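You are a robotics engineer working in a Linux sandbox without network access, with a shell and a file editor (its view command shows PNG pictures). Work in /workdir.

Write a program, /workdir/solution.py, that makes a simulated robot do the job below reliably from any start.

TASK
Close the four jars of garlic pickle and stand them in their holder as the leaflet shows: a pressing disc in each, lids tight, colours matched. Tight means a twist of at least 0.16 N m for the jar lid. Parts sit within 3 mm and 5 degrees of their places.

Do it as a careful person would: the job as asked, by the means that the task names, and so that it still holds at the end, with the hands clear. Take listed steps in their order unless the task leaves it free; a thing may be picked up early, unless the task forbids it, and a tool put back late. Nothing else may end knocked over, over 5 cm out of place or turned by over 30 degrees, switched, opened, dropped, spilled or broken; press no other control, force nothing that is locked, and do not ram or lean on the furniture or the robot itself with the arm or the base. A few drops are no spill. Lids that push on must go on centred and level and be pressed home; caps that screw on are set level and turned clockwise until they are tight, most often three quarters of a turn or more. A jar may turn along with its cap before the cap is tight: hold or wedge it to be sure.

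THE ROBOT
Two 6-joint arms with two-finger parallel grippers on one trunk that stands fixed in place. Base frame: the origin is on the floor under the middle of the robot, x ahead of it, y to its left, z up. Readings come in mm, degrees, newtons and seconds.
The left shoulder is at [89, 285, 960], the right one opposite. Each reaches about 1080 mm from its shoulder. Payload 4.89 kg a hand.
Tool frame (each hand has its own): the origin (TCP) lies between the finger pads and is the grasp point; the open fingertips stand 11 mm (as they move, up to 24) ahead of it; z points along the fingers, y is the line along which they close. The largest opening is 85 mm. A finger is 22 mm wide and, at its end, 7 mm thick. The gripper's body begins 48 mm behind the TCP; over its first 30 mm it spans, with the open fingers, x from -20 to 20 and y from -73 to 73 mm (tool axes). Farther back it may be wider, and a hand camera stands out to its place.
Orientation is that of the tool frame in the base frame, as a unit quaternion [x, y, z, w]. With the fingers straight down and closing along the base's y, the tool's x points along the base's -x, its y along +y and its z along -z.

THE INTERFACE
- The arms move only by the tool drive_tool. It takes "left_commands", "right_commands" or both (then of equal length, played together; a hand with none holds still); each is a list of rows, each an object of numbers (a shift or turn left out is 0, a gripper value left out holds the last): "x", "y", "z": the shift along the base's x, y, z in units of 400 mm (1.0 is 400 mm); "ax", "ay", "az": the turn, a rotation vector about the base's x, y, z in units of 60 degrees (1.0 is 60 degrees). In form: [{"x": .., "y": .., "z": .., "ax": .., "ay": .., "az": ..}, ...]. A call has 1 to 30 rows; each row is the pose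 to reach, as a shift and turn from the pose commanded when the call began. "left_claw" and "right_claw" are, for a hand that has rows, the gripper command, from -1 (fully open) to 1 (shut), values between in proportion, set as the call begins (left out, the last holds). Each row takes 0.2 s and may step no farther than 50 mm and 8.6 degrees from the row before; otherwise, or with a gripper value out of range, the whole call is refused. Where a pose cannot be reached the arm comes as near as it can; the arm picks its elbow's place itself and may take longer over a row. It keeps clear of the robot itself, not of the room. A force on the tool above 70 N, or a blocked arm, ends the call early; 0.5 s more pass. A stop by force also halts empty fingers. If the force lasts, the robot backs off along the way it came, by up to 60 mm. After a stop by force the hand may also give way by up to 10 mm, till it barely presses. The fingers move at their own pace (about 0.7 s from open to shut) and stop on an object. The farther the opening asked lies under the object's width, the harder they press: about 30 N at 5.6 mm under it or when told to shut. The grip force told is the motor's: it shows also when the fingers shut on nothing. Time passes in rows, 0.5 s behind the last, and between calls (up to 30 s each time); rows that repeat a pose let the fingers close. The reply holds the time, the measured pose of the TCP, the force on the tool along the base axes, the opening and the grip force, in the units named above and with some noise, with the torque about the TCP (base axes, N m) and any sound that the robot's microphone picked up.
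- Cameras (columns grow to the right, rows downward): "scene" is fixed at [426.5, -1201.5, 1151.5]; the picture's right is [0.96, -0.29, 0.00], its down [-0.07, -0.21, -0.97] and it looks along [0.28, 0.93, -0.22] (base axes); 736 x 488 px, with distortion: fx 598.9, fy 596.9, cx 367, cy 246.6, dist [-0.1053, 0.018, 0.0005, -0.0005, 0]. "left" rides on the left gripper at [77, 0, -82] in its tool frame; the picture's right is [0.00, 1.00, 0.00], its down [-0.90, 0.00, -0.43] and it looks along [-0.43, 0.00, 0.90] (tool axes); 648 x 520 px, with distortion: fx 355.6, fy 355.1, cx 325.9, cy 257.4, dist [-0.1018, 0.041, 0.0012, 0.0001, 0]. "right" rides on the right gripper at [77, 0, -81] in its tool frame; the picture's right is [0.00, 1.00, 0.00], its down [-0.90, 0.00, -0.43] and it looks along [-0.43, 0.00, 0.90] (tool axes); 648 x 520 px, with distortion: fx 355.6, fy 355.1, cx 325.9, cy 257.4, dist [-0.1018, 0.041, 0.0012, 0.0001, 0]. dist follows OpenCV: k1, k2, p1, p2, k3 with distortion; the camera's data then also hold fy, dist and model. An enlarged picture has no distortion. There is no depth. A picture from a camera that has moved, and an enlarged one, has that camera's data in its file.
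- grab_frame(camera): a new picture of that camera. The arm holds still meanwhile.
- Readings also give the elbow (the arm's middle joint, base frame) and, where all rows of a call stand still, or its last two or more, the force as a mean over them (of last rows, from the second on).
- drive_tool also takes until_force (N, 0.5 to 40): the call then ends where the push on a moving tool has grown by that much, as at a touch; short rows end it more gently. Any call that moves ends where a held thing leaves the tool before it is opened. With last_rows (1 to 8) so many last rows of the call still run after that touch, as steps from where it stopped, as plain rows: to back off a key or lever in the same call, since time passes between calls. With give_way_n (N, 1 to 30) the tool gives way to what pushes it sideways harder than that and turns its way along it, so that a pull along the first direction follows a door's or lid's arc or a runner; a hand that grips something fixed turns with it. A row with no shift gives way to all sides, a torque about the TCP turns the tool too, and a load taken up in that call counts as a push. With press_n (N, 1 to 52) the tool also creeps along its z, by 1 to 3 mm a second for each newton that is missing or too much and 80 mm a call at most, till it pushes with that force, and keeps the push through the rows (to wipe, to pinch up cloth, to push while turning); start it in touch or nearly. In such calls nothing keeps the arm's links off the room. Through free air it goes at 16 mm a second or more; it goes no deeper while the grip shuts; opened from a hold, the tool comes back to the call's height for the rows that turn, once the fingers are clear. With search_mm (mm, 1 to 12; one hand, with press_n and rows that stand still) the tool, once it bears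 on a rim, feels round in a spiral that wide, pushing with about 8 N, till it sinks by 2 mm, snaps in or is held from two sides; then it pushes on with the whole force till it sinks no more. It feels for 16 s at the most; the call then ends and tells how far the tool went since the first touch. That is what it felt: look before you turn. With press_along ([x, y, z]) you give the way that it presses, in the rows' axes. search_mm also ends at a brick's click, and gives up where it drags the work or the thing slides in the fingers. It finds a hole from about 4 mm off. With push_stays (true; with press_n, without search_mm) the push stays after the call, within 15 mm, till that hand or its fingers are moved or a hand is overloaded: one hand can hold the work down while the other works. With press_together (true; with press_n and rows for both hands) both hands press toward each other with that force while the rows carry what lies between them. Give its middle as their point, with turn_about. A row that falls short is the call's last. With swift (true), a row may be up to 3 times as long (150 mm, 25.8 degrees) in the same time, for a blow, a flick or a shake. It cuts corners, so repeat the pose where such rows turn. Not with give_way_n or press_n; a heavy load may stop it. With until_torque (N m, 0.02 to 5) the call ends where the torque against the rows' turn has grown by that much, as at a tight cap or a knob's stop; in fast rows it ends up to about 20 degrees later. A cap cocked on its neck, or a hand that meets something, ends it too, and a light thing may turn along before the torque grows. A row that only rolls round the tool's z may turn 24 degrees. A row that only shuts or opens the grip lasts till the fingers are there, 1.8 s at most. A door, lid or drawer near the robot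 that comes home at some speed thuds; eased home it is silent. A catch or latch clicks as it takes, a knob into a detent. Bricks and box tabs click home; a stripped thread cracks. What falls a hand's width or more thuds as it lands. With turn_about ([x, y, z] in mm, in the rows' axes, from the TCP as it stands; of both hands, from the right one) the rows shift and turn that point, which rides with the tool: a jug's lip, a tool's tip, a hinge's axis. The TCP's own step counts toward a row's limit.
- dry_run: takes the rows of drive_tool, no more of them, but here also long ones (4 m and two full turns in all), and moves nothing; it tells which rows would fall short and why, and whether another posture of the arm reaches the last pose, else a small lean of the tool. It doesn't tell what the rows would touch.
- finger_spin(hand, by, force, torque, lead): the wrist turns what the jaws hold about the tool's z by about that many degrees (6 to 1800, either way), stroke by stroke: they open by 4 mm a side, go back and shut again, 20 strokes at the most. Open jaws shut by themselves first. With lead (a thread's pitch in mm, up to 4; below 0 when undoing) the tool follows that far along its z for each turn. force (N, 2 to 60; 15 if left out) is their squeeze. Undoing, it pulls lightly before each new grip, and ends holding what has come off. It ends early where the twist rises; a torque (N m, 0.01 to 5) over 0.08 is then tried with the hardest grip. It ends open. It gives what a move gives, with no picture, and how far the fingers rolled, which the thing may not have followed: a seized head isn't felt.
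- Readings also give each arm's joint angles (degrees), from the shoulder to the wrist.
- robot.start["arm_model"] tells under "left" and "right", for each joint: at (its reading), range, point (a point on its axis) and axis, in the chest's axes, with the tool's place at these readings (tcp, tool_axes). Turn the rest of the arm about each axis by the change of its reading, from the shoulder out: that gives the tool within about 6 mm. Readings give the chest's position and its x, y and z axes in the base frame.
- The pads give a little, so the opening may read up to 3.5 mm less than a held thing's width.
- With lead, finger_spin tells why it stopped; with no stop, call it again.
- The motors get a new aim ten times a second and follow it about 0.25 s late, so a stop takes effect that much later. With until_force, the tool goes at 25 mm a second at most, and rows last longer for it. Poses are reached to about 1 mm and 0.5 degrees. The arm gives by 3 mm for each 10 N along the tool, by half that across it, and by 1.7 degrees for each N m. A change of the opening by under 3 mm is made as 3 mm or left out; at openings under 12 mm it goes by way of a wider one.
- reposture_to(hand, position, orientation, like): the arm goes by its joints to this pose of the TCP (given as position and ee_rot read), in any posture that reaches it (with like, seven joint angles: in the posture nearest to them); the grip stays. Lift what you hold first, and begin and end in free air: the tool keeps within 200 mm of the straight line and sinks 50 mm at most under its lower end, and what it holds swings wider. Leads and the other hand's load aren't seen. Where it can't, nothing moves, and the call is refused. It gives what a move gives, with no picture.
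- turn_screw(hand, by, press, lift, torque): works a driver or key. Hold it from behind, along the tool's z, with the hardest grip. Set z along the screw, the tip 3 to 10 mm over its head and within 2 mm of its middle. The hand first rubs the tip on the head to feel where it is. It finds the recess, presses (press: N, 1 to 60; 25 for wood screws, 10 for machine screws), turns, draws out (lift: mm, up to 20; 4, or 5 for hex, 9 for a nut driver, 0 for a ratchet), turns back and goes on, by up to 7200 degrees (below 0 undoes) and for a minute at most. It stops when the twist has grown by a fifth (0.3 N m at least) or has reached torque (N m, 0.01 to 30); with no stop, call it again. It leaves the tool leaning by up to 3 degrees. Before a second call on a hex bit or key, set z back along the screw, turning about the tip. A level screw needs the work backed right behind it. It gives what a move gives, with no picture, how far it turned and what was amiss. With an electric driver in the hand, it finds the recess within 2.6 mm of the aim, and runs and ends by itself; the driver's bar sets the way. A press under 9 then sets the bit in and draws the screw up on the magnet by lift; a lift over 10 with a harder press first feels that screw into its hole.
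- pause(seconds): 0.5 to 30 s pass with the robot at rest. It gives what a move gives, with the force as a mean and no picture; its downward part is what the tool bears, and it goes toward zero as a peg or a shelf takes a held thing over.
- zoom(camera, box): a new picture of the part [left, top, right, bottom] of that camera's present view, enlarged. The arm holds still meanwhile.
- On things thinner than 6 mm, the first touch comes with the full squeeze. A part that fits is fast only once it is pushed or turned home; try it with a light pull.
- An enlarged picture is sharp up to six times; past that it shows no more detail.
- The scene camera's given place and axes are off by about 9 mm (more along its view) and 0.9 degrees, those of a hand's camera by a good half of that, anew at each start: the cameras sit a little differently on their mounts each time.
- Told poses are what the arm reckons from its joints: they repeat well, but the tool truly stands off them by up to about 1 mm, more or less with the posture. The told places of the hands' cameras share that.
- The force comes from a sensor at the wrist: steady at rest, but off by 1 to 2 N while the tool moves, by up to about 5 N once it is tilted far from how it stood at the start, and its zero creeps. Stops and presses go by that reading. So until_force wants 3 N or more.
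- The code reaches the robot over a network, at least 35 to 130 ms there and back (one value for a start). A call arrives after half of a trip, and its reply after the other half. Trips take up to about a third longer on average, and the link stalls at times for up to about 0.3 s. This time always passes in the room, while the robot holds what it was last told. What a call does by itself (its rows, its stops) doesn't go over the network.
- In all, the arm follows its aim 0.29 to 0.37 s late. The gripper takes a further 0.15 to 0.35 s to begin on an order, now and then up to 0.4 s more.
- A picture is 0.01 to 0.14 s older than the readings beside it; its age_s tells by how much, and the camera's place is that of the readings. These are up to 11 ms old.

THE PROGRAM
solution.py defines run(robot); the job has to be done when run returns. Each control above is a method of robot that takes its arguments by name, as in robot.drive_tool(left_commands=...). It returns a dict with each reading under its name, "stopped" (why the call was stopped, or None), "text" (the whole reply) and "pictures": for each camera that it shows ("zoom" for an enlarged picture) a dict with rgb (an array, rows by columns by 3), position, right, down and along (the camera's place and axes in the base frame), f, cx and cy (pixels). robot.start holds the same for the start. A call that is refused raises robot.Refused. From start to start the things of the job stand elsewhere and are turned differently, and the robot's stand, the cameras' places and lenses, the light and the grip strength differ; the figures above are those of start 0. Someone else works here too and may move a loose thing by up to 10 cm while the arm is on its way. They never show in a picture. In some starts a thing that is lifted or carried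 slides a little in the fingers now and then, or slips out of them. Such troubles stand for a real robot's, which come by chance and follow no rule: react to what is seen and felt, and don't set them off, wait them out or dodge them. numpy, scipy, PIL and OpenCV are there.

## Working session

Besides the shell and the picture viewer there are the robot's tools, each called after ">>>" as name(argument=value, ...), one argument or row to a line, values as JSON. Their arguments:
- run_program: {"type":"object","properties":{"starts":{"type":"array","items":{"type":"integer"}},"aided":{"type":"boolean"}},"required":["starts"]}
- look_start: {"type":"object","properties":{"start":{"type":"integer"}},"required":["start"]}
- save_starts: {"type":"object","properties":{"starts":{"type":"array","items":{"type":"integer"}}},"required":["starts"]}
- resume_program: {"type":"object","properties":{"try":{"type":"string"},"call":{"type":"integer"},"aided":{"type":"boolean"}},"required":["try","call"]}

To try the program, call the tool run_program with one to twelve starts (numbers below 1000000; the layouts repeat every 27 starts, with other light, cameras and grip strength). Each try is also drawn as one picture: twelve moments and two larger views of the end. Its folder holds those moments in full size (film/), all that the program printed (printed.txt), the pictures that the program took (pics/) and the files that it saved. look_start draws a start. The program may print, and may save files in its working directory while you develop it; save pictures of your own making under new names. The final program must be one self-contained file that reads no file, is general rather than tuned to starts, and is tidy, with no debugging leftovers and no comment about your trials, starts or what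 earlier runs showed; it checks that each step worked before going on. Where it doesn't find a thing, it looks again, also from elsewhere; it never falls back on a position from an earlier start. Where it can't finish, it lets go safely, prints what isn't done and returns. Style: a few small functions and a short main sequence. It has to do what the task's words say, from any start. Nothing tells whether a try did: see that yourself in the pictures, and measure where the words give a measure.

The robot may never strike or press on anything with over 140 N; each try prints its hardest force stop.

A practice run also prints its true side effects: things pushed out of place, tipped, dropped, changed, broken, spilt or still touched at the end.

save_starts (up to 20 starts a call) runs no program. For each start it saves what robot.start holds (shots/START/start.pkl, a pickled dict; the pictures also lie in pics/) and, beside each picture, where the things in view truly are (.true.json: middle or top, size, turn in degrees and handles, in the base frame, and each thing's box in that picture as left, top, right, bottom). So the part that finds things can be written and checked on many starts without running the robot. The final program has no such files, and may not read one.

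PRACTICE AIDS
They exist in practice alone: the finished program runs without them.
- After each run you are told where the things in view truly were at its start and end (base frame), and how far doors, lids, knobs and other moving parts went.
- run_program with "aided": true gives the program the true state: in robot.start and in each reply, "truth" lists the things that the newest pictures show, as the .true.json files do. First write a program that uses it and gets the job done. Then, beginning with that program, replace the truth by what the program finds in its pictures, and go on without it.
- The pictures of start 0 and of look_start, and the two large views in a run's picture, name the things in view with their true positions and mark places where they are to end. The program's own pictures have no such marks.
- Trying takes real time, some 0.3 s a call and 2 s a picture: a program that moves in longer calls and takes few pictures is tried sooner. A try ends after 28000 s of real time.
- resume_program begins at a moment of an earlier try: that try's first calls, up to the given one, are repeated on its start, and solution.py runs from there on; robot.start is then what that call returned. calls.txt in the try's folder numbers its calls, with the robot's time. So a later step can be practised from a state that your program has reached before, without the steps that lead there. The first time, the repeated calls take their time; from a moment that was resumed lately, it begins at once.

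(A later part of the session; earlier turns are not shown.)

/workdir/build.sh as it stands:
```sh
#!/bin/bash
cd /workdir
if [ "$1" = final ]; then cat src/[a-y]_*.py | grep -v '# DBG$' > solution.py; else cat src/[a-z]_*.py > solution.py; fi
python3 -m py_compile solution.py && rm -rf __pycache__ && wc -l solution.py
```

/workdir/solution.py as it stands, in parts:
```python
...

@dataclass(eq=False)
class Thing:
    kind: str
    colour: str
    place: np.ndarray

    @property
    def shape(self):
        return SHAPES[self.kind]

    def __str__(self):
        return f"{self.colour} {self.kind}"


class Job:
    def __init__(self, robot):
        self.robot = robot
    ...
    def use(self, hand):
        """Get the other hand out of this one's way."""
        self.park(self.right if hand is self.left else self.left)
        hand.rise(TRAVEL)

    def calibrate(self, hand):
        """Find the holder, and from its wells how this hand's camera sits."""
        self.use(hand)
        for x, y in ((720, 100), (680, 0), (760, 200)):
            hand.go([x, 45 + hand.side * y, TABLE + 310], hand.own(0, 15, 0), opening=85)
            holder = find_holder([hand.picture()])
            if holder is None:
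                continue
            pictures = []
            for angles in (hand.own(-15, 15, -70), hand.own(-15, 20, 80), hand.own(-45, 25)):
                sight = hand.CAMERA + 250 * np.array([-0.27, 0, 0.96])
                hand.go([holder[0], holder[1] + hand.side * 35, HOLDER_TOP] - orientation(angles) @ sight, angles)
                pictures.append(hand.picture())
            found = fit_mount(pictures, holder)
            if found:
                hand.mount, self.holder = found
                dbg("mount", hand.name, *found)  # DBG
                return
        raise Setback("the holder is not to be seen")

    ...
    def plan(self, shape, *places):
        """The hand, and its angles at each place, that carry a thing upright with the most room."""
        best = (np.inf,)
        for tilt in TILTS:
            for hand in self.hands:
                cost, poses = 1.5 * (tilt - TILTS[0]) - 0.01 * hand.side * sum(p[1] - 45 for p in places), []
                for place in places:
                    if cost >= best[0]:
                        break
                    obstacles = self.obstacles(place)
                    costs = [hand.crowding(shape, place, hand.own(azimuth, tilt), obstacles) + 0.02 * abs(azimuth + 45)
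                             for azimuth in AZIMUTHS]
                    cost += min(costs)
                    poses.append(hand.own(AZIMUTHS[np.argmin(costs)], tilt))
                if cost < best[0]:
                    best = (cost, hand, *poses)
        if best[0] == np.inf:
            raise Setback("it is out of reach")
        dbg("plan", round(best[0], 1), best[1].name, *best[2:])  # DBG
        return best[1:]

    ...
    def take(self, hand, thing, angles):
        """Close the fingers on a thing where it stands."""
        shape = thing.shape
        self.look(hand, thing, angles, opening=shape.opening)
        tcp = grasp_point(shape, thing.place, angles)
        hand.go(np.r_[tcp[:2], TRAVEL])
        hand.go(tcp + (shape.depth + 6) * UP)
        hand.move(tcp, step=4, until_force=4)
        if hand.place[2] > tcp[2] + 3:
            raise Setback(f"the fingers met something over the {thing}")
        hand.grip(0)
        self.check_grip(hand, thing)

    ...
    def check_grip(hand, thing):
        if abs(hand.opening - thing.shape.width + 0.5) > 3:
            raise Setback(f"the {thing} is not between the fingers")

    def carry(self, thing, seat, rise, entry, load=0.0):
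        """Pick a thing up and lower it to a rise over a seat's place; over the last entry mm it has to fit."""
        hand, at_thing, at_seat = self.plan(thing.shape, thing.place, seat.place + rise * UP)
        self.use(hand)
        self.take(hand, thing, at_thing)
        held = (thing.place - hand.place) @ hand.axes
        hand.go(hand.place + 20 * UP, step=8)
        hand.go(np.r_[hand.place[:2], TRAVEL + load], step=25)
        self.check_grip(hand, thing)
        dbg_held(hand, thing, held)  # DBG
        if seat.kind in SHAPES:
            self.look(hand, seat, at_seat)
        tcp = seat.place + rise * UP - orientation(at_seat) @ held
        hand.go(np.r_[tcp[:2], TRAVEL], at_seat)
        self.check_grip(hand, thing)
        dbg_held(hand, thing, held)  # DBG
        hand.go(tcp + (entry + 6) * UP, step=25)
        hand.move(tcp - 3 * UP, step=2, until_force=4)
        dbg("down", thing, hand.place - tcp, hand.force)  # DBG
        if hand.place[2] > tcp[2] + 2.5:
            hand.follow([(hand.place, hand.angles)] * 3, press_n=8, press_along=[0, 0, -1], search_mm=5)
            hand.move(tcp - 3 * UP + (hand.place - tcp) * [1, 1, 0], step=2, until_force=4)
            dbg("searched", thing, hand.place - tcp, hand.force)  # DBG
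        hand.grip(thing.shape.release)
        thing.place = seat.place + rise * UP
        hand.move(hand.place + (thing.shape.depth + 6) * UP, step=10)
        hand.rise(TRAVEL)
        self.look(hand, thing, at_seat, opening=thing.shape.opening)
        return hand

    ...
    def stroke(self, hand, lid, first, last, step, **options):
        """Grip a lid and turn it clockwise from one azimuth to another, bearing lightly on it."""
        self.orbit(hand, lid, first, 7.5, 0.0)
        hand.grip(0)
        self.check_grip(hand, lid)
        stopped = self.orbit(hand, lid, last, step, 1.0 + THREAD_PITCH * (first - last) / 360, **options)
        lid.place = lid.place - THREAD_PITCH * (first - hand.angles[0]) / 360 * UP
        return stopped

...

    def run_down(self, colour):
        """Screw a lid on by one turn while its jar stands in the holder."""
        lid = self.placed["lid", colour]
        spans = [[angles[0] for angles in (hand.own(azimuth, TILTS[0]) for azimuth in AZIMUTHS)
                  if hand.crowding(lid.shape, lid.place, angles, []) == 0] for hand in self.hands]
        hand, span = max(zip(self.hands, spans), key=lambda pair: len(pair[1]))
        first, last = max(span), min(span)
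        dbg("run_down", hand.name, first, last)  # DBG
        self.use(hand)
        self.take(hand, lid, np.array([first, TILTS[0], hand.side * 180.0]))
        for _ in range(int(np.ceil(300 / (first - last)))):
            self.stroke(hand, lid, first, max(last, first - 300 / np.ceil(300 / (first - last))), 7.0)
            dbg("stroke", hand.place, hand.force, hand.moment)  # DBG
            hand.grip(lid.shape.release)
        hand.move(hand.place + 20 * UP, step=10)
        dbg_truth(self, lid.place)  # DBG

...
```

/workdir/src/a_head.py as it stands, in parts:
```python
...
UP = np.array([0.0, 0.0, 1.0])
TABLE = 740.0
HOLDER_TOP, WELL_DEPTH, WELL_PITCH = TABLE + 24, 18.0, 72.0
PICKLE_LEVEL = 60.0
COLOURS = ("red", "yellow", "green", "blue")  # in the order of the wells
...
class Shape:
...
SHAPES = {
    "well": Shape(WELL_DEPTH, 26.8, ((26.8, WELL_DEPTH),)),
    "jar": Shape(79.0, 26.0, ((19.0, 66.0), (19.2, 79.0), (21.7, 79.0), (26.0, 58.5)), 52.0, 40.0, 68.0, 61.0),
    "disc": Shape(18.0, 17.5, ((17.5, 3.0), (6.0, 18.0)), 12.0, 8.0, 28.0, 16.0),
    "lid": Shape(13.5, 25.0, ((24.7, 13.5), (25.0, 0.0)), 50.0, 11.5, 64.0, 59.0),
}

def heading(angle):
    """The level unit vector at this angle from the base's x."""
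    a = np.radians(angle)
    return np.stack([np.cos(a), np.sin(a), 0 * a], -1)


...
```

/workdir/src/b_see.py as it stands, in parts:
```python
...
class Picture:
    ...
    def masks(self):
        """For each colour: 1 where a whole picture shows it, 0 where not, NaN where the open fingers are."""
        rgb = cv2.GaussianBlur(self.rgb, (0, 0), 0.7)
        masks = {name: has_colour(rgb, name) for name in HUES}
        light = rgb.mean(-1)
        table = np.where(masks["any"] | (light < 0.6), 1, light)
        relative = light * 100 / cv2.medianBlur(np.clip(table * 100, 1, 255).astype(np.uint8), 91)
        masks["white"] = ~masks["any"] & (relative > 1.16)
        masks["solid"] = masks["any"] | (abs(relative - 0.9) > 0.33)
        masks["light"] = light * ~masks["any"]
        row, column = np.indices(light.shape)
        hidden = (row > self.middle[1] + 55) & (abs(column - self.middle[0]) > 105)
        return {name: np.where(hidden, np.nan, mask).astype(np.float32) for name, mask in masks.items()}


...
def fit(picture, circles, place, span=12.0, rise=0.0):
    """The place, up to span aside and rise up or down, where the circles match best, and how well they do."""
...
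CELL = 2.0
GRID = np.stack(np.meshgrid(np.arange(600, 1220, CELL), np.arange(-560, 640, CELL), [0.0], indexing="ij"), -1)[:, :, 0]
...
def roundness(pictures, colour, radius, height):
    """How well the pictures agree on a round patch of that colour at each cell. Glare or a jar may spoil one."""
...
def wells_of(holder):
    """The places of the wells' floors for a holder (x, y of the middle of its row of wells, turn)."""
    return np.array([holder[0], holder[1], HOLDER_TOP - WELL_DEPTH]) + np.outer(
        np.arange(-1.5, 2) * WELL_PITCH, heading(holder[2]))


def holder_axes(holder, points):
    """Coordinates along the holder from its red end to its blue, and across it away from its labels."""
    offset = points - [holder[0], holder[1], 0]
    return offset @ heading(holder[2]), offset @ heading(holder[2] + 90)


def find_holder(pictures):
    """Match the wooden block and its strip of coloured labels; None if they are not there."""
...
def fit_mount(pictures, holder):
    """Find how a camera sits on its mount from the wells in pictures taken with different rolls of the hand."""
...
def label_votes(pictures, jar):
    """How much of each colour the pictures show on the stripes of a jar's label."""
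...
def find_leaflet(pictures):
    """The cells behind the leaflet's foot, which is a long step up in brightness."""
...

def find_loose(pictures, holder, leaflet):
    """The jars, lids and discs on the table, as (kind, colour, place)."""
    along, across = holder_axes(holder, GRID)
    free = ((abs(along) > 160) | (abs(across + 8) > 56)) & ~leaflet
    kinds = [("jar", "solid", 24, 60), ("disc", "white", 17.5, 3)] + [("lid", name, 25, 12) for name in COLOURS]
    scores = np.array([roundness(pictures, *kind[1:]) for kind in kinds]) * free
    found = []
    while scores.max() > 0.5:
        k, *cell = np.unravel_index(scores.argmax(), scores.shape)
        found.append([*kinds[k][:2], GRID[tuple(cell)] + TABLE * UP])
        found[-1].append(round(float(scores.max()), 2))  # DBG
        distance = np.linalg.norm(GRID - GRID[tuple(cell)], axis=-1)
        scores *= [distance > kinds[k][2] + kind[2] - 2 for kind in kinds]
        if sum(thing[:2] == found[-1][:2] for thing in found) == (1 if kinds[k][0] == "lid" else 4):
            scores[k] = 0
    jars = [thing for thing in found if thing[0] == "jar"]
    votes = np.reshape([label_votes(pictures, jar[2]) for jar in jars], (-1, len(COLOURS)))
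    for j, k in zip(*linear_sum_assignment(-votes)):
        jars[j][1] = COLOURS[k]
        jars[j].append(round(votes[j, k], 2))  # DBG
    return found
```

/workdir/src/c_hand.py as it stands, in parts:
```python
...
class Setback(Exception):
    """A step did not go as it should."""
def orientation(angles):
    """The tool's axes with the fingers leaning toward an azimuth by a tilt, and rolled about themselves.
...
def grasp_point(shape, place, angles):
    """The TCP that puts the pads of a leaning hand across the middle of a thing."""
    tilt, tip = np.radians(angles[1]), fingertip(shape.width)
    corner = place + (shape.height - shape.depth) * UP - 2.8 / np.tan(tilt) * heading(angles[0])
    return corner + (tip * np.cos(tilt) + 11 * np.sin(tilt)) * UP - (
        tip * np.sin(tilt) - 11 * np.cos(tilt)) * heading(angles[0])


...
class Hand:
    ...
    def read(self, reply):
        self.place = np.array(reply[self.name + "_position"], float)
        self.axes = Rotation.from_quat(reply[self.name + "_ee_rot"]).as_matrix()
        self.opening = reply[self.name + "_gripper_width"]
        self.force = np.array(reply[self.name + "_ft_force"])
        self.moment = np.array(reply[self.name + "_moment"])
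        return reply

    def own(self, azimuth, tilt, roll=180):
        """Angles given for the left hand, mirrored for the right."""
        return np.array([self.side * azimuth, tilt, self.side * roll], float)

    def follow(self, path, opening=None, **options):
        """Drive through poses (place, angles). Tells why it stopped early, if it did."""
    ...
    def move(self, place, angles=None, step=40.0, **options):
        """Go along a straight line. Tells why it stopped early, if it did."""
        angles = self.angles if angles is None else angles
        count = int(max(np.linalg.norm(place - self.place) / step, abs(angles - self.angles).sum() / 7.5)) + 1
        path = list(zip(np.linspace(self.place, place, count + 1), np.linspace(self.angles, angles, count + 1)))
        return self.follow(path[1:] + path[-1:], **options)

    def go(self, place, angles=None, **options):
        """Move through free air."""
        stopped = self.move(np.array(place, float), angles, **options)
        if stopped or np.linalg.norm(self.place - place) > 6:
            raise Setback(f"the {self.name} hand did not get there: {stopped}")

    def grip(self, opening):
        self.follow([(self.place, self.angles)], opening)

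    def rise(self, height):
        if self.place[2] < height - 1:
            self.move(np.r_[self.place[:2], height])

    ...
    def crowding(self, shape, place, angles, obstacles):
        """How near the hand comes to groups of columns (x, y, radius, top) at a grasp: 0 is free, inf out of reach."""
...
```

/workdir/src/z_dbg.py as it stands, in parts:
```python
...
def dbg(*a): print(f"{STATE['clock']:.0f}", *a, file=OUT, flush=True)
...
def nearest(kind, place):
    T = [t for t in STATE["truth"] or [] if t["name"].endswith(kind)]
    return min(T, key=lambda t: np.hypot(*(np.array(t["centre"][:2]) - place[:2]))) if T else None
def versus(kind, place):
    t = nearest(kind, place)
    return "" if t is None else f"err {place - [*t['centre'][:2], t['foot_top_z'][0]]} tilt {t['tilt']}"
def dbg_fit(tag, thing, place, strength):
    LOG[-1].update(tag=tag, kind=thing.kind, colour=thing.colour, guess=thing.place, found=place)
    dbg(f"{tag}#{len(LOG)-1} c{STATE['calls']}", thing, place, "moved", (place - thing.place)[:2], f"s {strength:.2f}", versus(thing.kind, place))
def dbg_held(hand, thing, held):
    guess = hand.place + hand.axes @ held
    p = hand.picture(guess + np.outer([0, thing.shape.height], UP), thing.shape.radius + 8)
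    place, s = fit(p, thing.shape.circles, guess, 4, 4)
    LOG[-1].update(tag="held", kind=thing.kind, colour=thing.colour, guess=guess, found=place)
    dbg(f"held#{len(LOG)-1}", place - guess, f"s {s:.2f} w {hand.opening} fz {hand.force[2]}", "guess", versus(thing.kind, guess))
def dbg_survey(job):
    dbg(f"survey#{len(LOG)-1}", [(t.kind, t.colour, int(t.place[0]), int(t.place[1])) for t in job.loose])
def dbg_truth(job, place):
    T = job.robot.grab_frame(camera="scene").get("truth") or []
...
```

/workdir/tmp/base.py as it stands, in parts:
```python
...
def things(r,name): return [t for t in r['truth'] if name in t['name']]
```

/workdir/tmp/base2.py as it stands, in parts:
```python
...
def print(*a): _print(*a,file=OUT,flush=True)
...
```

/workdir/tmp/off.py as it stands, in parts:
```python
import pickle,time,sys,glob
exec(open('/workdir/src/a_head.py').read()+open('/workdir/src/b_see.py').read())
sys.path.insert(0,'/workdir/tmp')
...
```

View /workdir/tmp/m.png

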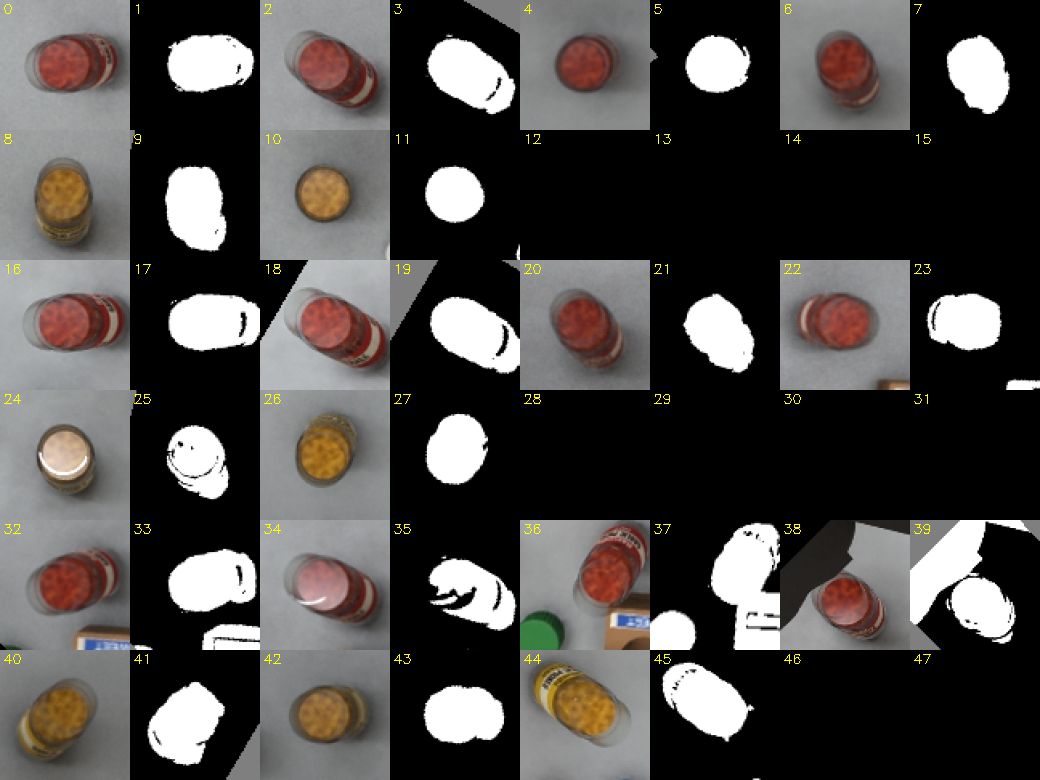

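```bash
cd /workdir; cp -r src tmp/src_016; python3 - <<'E'
import re
p='src/a_head.py'; s=open(p).read()
s=s.replace('''    "disc": Shape''','''    "closed jar": Shape(82.5, 26.0, ((24.7, 82.5), (25.0, 69.0)), 52.0, 43.5, 68.0, 61.0),
    "disc": Shape''')
s=s.replace('''def heading(angle):''','''@dataclass(eq=False)
class Thing:
    kind: str
    colour: str  # a disc goes by the colour of its jar
    place: np.ndarray = None  # None while it is not known
    seated: bool = False

    @property
    def shape(self):
        return SHAPES[self.kind]

    def __str__(self):
        return f"{self.colour} {self.kind}"


def heading(angle):''')
open(p,'w').write(s)
p='src/b_see.py'; s=open(p).read()
s=s.replace('''        masks["white"] = ~masks["any"] & (relative > 1.16)
''','''        masks["white"] = cv2.morphologyEx(np.uint8(~masks["any"] & (relative > 1.16)), cv2.MORPH_CLOSE, np.ones((15, 15)))
''')
i=s.index('def find_loose')
s=s[:i]+'''def find_loose(pictures, free, things):
    """Give the things their places on the free cells of the table; None to those that are not seen."""
    looks = {t: ("white", 17.5, 3) if t.kind == "disc" else (t.colour, 25, 12) if t.kind == "lid" else ("solid", 24, 60)
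             for t in things}
    scores = {look: roundness(pictures, *look) * free for look in set(looks.values())}
    found = {look: [] for look in scores}
    while scores:
        look = max(scores, key=lambda look: scores[look].max())
        if scores[look].max() < 0.55:
            break
        found[look].append(GRID.reshape(-1, 3)[scores[look].argmax()] + TABLE * UP)
        dbg("  found", look[0], found[look][-1][:2], round(float(scores[look].max()), 2))  # DBG
        distance = np.linalg.norm(GRID[..., :2] - found[look][-1][:2], axis=-1)
        scores = {other: score * (distance > look[1] + other[1] - 2) for other, score in scores.items()
                  if len(found[other]) < list(looks.values()).count(other)}
    for look, places in found.items():
        alike = [t for t in things if looks[t] == look]
        places.sort(key=lambda place: -place[1])
        for thing in alike:
            thing.place = None
        if look[0] == "solid" and places:
            votes = np.array([label_votes(pictures, place) for place in places])
            pairs = zip(*linear_sum_assignment(-votes[:, [COLOURS.index(t.colour) for t in alike]]))
        else:
            pairs = enumerate(range(len(places)))
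        for j, k in pairs:
            alike[k].place = places[j]
'''
open(p,'w').write(s)
E
cat > src/d_job.py <<'E'


# ---------------------------------------------------------------- the job

TRAVEL = TABLE + 165  # height of the TCP at which whatever it holds clears the jars
STAND_OFF = 70.0  # how far short of a seat a laden hand stays to see it
TILTS = (25, 32, 40, 47, 54)
AZIMUTHS = np.arange(10, -111, -8.0)  # for the left hand
LID_RESTING, LID_TIGHT = 72.7, 68.7  # height of a lid's underside over its jar's
THREAD_PITCH = 4.0
BENCH = np.array([670.0, 30.0, TABLE])  # where both hands have room round one jar


class Job:
    def __init__(self, robot):
        self.robot = robot
        self.hands = self.left, self.right = Hand(robot, "left"), Hand(robot, "right")
        self.holder = self.leaflet = None
        self.things = {(kind, colour): Thing(kind, colour) for kind in ("jar", "disc", "lid") for colour in COLOURS}

    def well(self, colour):
        return Thing("well", colour, wells_of(self.holder)[COLOURS.index(colour)])

    def known(self, kind, colour):
        thing = self.things[kind, colour]
        if thing.place is None:
            raise Setback(f"the {thing} is not to be seen")
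        return thing

    def park(self, hand):
        if np.linalg.norm(hand.place[:2] - [560, hand.side * 430]) > 10:
            hand.rise(TRAVEL)
            hand.go([560, hand.side * 430, TABLE + 270], hand.own(-30, 20, abs(hand.angles[2])), opening=85)

    def use(self, hand):
        """Get the other hand out of this one's way."""
        self.park(self.right if hand is self.left else self.left)
        hand.rise(TRAVEL)

    def calibrate(self, hand):
        """Find the holder, and from its wells how this hand's camera sits."""
        self.use(hand)
        for x, y in ((720, 100), (680, 0), (760, 200)):
            hand.go([x, 45 + hand.side * y, TABLE + 310], hand.own(0, 15, 0), opening=85)
            holder = find_holder([hand.picture()])
            if holder is None:
                continue
            pictures = []
            for angles in (hand.own(-15, 15, -70), hand.own(-15, 20, 80), hand.own(-45, 25)):
                sight = hand.CAMERA + 250 * np.array([-0.27, 0, 0.96])
                hand.go([holder[0], holder[1] + hand.side * 35, HOLDER_TOP] - orientation(angles) @ sight, angles)
                pictures.append(hand.picture())
            found = fit_mount(pictures, holder)
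            if found:
                hand.mount, self.holder = found
                dbg("mount", hand.name, *found)  # DBG
                return
        raise Setback("the holder is not to be seen")

    def scan(self, hand, shift):
        self.use(hand)
        pictures = []
        for x, y, azimuth in ((690, 90, -40), (850, 90, -30), (880, 330, -15), (690, 350, -20)):
            hand.go([x - shift / 2, 45 + hand.side * (y + shift), TABLE + 310], hand.own(azimuth, 25), opening=85)
            pictures.append(hand.picture())
        return pictures

    def survey(self, shift=0):
        """Look over the whole table with both hands, from places that are shifted by so much."""
        pictures = []
        for hand in self.hands:
            if not hand.mount.any():
                self.calibrate(hand)
            pictures += self.scan(hand, shift)
        holder = find_holder(pictures)
        dbg("holder", holder, self.holder)  # DBG
        if holder is not None and abs(wells_of(holder) - wells_of(self.holder)).max() > 6:
            self.holder = holder
        for jar in self.things.values():
            if jar.seated:
                jar.place = self.well(jar.colour).place
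        self.leaflet = find_leaflet(pictures)
        along, across = holder_axes(self.holder, GRID)
        free = ((abs(along) > 160) | (abs(across + 8) > 56)) & ~self.leaflet
        find_loose(pictures, free, [thing for thing in self.things.values() if not thing.seated])
        dbg_survey(self)  # DBG

    def obstacles(self, exempt):
        """Everything on the table but what stands at one place, as groups of upright columns (x, y, radius, top)."""
        groups = [np.array([[*t.place[:2], t.shape.radius, t.place[2] + t.shape.height]]) for t in self.things.values()
                  if t.place is not None and np.linalg.norm(t.place[:2] - exempt[:2]) > 15]
        along, across = holder_axes(self.holder, GRID)
        block = ((abs(along) < 150) & (abs(across + 8) < 46)) * (HOLDER_TOP - TABLE)
        for heights in (block, np.minimum(np.cumsum(self.leaflet, 0) * CELL * 1.4, 270)):
            cells, tops = GRID[::4, ::4], heights[::4, ::4]
            groups.append(np.c_[cells[tops > 0][:, :2], np.full((tops > 0).sum(), 4), TABLE + tops[tops > 0]])
        return groups

    def plan(self, shape, *places):
        """The hand, and its angles at each place, that carry a thing upright with the most room."""
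        best = (np.inf,)
        for tilt in TILTS:
            for hand in self.hands:
                cost, poses = 1.5 * (tilt - TILTS[0]) - 0.01 * hand.side * sum(p[1] - 45 for p in places), []
                for place in places:
                    if cost >= best[0]:
                        break
                    obstacles = self.obstacles(place)
                    costs = [hand.crowding(shape, place, hand.own(azimuth, tilt), obstacles) + 0.02 * abs(azimuth + 45)
                             for azimuth in AZIMUTHS]
                    cost += min(costs)
                    poses.append(hand.own(AZIMUTHS[np.argmin(costs)], tilt))
                if cost < best[0]:
                    best = (cost, hand, *poses)
        if best[0] == np.inf:
            raise Setback("it is out of reach")
        dbg("plan", round(best[0], 1), best[1].name, *best[2:])  # DBG
        return best[1:]

    @staticmethod
    def measure(hand, thing, span=12.0, rise=0.0):
        """Find a thing's exact place in an enlarged picture."""
        picture = hand.picture(thing.place + np.outer([0, thing.shape.height], UP), thing.shape.radius + span + 4)
        place, strength = fit(picture, thing.shape.circles, thing.place, span, rise)
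        dbg_fit("look", thing, place, strength)  # DBG
        if strength < 0.25:
            raise Setback(f"the {thing} is not where it should be")
        return place

    def take(self, hand, thing, angles):
        """Hover over a thing, measure its place anew and close the fingers on it."""
        shape = thing.shape
        tcp = grasp_point(shape, thing.place, angles)
        hand.go(np.r_[tcp[:2], TRAVEL], angles, opening=shape.opening)
        hand.go(tcp + (shape.depth + 16) * UP, step=25)
        thing.place = np.r_[self.measure(hand, thing, rise=4.0 * (thing.kind == "closed jar"))[:2], thing.place[2]]
        tcp = grasp_point(shape, thing.place, angles)
        hand.go(tcp + (shape.depth + 8) * UP)
        hand.move(tcp, step=4, until_force=4)
        if hand.place[2] > tcp[2] + 3:
            raise Setback(f"the fingers met something over the {thing}")
        hand.grip(0)
        self.check_grip(hand, thing)

    @staticmethod
    def holds(hand, thing):
        return abs(hand.opening - thing.shape.width + 0.5) < 3

    def check_grip(self, hand, thing):
        if not self.holds(hand, thing):
            raise Setback(f"the {thing} is not between the fingers")

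    @staticmethod
    def let_go(hand, thing):
        hand.grip(thing.shape.release)
        hand.move(hand.place + (thing.shape.depth + 6) * UP, step=10)
        hand.rise(TRAVEL)

    def lower(self, hand, thing, held, place, angles, entry):
        """Set what the hand holds down at a place; over the last entry mm it has to fit."""
        tcp = place - orientation(angles) @ held
        hand.go(np.r_[tcp[:2], TRAVEL], angles)
        self.check_grip(hand, thing)
        dbg_held(hand, thing, held)  # DBG
        hand.go(tcp + (entry + 6) * UP, step=25)
        hand.move(tcp - 3 * UP, step=2, until_force=4)
        dbg("down", thing, hand.place - tcp, hand.force)  # DBG
        if hand.place[2] > tcp[2] + 2.5:
            hand.follow([(hand.place, hand.angles)] * 3, press_n=8, press_along=[0, 0, -1], search_mm=5)
            hand.move(np.r_[hand.place[:2], tcp[2] - 3], step=2, until_force=4)
            dbg("searched", thing, hand.place - tcp, hand.force)  # DBG
        if hand.place[2] > tcp[2] + 2.5:
            raise Setback(f"the {thing} does not go down")

    def carry(self, thing, seat, rise=0.0, entry=0.0):
        """Pick a thing up and set it down at a rise over a seat's place, or else back where it was."""
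        hand, at_thing, at_seat = self.plan(thing.shape, thing.place, seat.place + rise * UP)
        self.use(hand)
        try:
            self.take(hand, thing, at_thing)
            held = (thing.place - hand.place) @ hand.axes
            hand.go(hand.place + 24 * UP, step=8)
            self.check_grip(hand, thing)
            hand.go(np.r_[hand.place[:2], TRAVEL], step=25)
            self.check_grip(hand, thing)
            dbg_held(hand, thing, held)  # DBG
            try:
                if seat.kind in SHAPES:
                    hand.go(np.r_[seat.place[:2], TRAVEL] - STAND_OFF * heading(at_seat[0]), at_seat)
                    seat.place = self.measure(hand, seat)
                self.lower(hand, thing, held, seat.place + rise * UP, at_seat, entry)
            except Setback:
                if self.holds(hand, thing):
                    hand.rise(TRAVEL)
                    self.lower(hand, thing, held, thing.place, at_thing, WELL_DEPTH)
                raise
            thing.place = seat.place + rise * UP
        finally:
            self.let_go(hand, thing)
        self.measure(hand, thing, 4.0, 4.0)

    def stand_jar(self, colour):
        jar = self.known("jar", colour)
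        self.carry(jar, self.well(colour), entry=WELL_DEPTH)
        jar.seated = True

    def add_disc(self, colour):
        self.carry(self.known("disc", colour), self.known("jar", colour), PICKLE_LEVEL, 19.0)
        del self.things["disc", colour]

    def add_lid(self, colour):
        jar = self.known("jar", colour)
        self.carry(self.known("lid", colour), jar, LID_RESTING, 7.0)
        del self.things["lid", colour]
        jar.kind = "closed jar"

    def stroke(self, hand, lid, first, last, step, **options):
        """Grip a lid and turn it clockwise from one azimuth to another, bearing lightly on it."""
        self.orbit(hand, lid, first, 7.5, 0.0)
        hand.grip(0)
        self.check_grip(hand, lid)
        stopped = self.orbit(hand, lid, last, step, 1.0 + THREAD_PITCH * (first - last) / 360, **options)
        lid.place = lid.place - THREAD_PITCH * (first - hand.angles[0]) / 360 * UP
        return stopped

    @staticmethod
    def orbit(hand, lid, azimuth, step, sink, **options):
        count = int(abs(azimuth - hand.angles[0]) / step) + 1
        path = [(grasp_point(lid.shape, lid.place - min(1, 2 * share) * sink * UP, angles), angles)
                for share in np.linspace(0, 1, count + 1)[1:]
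                for angles in [hand.angles + [share * (azimuth - hand.angles[0]), 0, 0]]]
        return hand.follow(path + path[-1:], **options)

    def run_down(self, colour):
        """Screw a lid on by most of a turn while its jar stands in the holder."""
        lid = Thing("lid", colour, self.known("jar", colour).place + LID_RESTING * UP)
        spans = [[angles[0] for angles in (hand.own(azimuth, TILTS[0]) for azimuth in AZIMUTHS)
                  if hand.crowding(lid.shape, lid.place, angles, []) == 0] for hand in self.hands]
        hand, span = max(zip(self.hands, spans), key=lambda pair: len(pair[1]))
        first, last = max(span), min(span)
        dbg("run_down", hand.name, first, last)  # DBG
        self.use(hand)
        self.take(hand, lid, np.array([first, TILTS[0], hand.side * 180.0]))
        for _ in range(int(np.ceil(300 / (first - last)))):
            self.stroke(hand, lid, first, max(last, first - 300 / np.ceil(300 / (first - last))), 7.0)
            dbg("stroke", hand.place, hand.force, hand.moment * 100)  # DBG
            hand.grip(lid.shape.release)
        hand.move(hand.place + 28 * UP, step=10)
        self.measure(hand, lid, 4.0, 5.0)

    def tighten(self, colour):
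        """Take a jar out to where the other hand can hold it, and turn its lid tight."""
        jar = self.known("jar", colour)
        if np.linalg.norm(jar.place - BENCH) > 15:
            self.carry(jar, Thing("bench", "", BENCH))
            jar.seated = False
        lid = Thing("lid", colour, jar.place + (LID_TIGHT + 0.7) * UP)
        self.use(self.left)
        self.take(self.left, lid, self.left.own(-65, TILTS[0]))
        angles = self.right.own(-80, 50, 0)
        along = orientation(angles)[:, 2]
        tcp = np.r_[lid.place[:2], TABLE + 35] - 8 * along
        self.right.go(tcp - 100 * along + [0, -80, 80], angles, opening=80)
        self.right.go(tcp - 50 * along)
        self.right.move(tcp, step=5, until_force=5)
        self.right.grip(0)
        dbg("hold", self.right.place - tcp, self.right.opening, self.right.force)  # DBG
        for _ in range(8):
            before = self.left.moment
            stopped = self.stroke(self.left, lid, -65, -125, 1.5, until_torque=0.4)
            dbg("twist", self.left.angles, (self.left.moment - before) * 100, self.left.force)  # DBG
            self.left.read(self.robot.pause(seconds=0.5))  # DBG
            dbg("twist2", (self.left.moment - before) * 100, self.left.force)  # DBG
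            self.left.grip(lid.shape.release)
            if stopped:
                break
        self.right.grip(80)
        self.right.go(tcp - 50 * along, step=15)
        self.right.go(tcp - 100 * along + [0, -80, 80])
        self.right.go([560, -430, TABLE + 270], self.right.own(-30, 20))
        self.left.move(self.left.place + 28 * UP, step=10)
        self.measure(self.left, lid, 4.0, 5.0)


def run(robot):
    job = Job(robot)
    steps = [(step, colour) for step in (job.stand_jar, job.add_disc, job.add_lid, job.run_down) for colour in COLOURS]
    steps += [(step, colour) for colour in COLOURS for step in (job.tighten, job.stand_jar)]
    for step, colour in steps:
        for shift in (0, 0, 40, -40):
            try:
                dbg("==", step.__name__, colour)  # DBG
                if job.leaflet is None:
                    job.survey(shift)
                step(colour)
                break
            except (Setback, robot.Refused) as setback:
                dbg("SETBACK", setback)  # DBG
                dbg_truth(job, None)  # DBG
                for hand in job.hands:
                    hand.rise(TRAVEL)
                job.leaflet = None
        else:
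            print("gave up", step.__name__, colour)
            return
    for hand in job.hands:
        job.park(hand)
E
python3 - <<'E'
p='/workdir/src/z_dbg.py'; s=open(p).read()
s=s.replace('for t in job.loose])','for t in job.things.values() if t.place is not None and not t.seated])')
s=s.replace('''    T = [t for t in STATE["truth"] or [] if t["name"].endswith(kind)]''','''    T = [t for t in STATE["truth"] or [] if t["name"].endswith(kind.split()[-1])]''')
s=s.replace('''tilt {t['tilt']}"''','''tilt {t['tilt']} yaw {t['yaw']:.0f}"''')
s=s.replace('place, s = fit(p, thing.shape.circles, guess, 4, 4)','place, s = fit(p, thing.shape.circles, guess, 5, 6)')
open(p,'w').write(s)
E
./build.sh
```

```text
776 solution.py
```

>>> run_program(
  starts=[0,6,22],
  aided=true,
)

```text
start 0: the program ran to its end; ended at 1468 s after 809 calls; force stops 0; side effects: none; picture: runs/017_start0/film.png
truly, at the start (base frame, mm): wooden jar holder middle [899.0, 45.0, 752.0], turned -94.0 degrees; pickle jar middle [789.0, -88.0, 779.0], turned -95.0 degrees; pressing disc middle [811.0, -347.0, 749.0], turned -118.0 degrees; pickle jar middle [739.0, 257.0, 779.0], turned -74.0 degrees; pressing disc middle [972.0, 351.0, 749.0], turned -110.0 degrees; pickle jar middle [776.0, 137.0, 779.0], turned -104.0 degrees; pressing disc middle [862.0, -267.0, 749.0], turned -116.0 degrees; pickle jar middle [792.0, -264.0, 779.0], turned -93.0 degrees; pressing disc middle [1000.0, 417.0, 749.0], turned -121.0 degrees; jar lid middle [870.0, 257.0, 747.0], turned -84.0 degrees; jar lid middle [996.0, -278.0, 747.0], turned -76.0 degrees; jar lid middle [888.0, -181.0, 747.0], turned -98.0 degrees; jar lid middle [867.0, 335.0, 747.0], turned -103.0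 degrees
truly, at the end (base frame, mm): wooden jar holder middle [904.0, 43.0, 752.0], turned -101.0 degrees; pickle jar middle [932.0, 147.0, 785.0], turned -148.0 degrees; pressing disc middle [891.0, -64.0, 815.0], turned -154.0 degrees; pickle jar middle [918.0, 78.0, 785.0], turned -157.0 degrees; pickle jar middle [905.0, 7.0, 785.0], turned -180.0 degrees; pickle jar middle [890.0, -65.0, 785.0], turned -130.0 degrees; jar lid middle [932.0, 147.0, 822.0], turned -133.0 degrees; jar lid middle [918.0, 78.0, 822.0], turned -127.0 degrees; jar lid middle [905.0, 7.0, 822.0], turned -134.0 degrees; jar lid middle [890.0, -65.0, 822.0], turned -139.0 degrees

start 6: the program ran to its end; ended at 1222 s after 666 calls; force stops 0; side effects: none; picture: runs/017_start6/film.png
truly, at the start (base frame, mm): wooden jar holder middle [890.0, 58.0, 752.0], turned -85.0 degrees; pickle jar middle [746.0, -97.0, 779.0], turned -127.0 degrees; pressing disc middle [753.0, -311.0, 749.0], turned -61.0 degrees; pickle jar middle [744.0, 365.0, 779.0], turned -81.0 degrees; pressing disc middle [807.0, 443.0, 749.0], turned -86.0 degrees; pickle jar middle [852.0, 264.0, 779.0], turned -75.0 degrees; pressing disc middle [861.0, -374.0, 749.0], turned -127.0 degrees; pickle jar middle [834.0, -249.0, 779.0], turned -65.0 degrees; pressing disc middle [867.0, 446.0, 749.0], turned -80.0 degrees; jar lid middle [938.0, 268.0, 747.0], turned -105.0 degrees; jar lid middle [1067.0, -130.0, 747.0], turned -63.0 degrees; jar lid middle [955.0, -187.0, 747.0], turned -55.0 degrees; jar lid middle [973.0, 356.0, 747.0], turned -104.0 degrees
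truly, at the end (base frame, mm): wooden jar holder middle [892.0, 61.0, 752.0], turned -87.0 degrees; pickle jar middle [894.0, 170.0, 785.0], turned -153.0 degrees; pickle jar middle [897.0, 98.0, 785.0], turned -117.0 degrees; pressing disc middle [898.0, 98.0, 815.0], turned -97.0 degrees; pickle jar middle [902.0, 26.0, 785.0], turned -106.0 degrees; pressing disc middle [904.0, -47.0, 815.0], turned -162.0 degrees; pickle jar middle [905.0, -46.0, 785.0], turned -100.0 degrees; pressing disc middle [894.0, 169.0, 815.0], turned -106.0 degrees; jar lid middle [894.0, 170.0, 822.0], turned -132.0 degrees; jar lid middle [897.0, 98.0, 822.0], turned -68.0 degrees; jar lid middle [902.0, 26.0, 822.0], turned -62.0 degrees; jar lid middle [905.0, -46.0, 822.0], turned -137.0 degrees

start 22: the program ran to its end; ended at 1155 s after 675 calls; force stops 0; side effects: none; picture: runs/017_start22/film.png
truly, at the start (base frame, mm): wooden jar holder middle [853.0, 63.0, 752.0], turned -93.0 degrees; pickle jar middle [740.0, -143.0, 779.0], turned -102.0 degrees; pressing disc middle [761.0, -279.0, 749.0], turned -70.0 degrees; pickle jar middle [833.0, 345.0, 779.0], turned -104.0 degrees; pressing disc middle [865.0, 437.0, 749.0], turned -101.0 degrees; pickle jar middle [976.0, 190.0, 779.0], turned -96.0 degrees; pressing disc middle [859.0, -309.0, 749.0], turned -82.0 degrees; pickle jar middle [847.0, -201.0, 779.0], turned -80.0 degrees; pressing disc middle [963.0, 452.0, 749.0], turned -65.0 degrees; jar lid middle [964.0, 273.0, 747.0], turned -73.0 degrees; jar lid middle [925.0, -244.0, 747.0], turned -96.0 degrees; jar lid middle [951.0, -159.0, 747.0], turned -70.0 degrees; jar lid middle [965.0, 357.0, 747.0], turned -77.0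 degrees
truly, at the end (base frame, mm): wooden jar holder middle [853.0, 61.0, 752.0], turned -93.0 degrees; pickle jar middle [867.0, 169.0, 785.0], turned -108.0 degrees; pressing disc middle [860.0, 25.0, 815.0], turned -96.0 degrees; pickle jar middle [863.0, 96.0, 785.0], turned -159.0 degrees; pressing disc middle [863.0, 96.0, 815.0], turned -125.0 degrees; pickle jar middle [859.0, 25.0, 785.0], turned -153.0 degrees; pressing disc middle [855.0, -47.0, 815.0], turned -113.0 degrees; pickle jar middle [855.0, -47.0, 785.0], turned -111.0 degrees; pressing disc middle [868.0, 168.0, 815.0], turned -69.0 degrees; jar lid middle [867.0, 169.0, 822.0], turned -79.0 degrees; jar lid middle [859.0, 25.0, 822.0], turned -95.0 degrees; jar lid middle [855.0, -47.0, 822.0], turned -107.0 degrees
```

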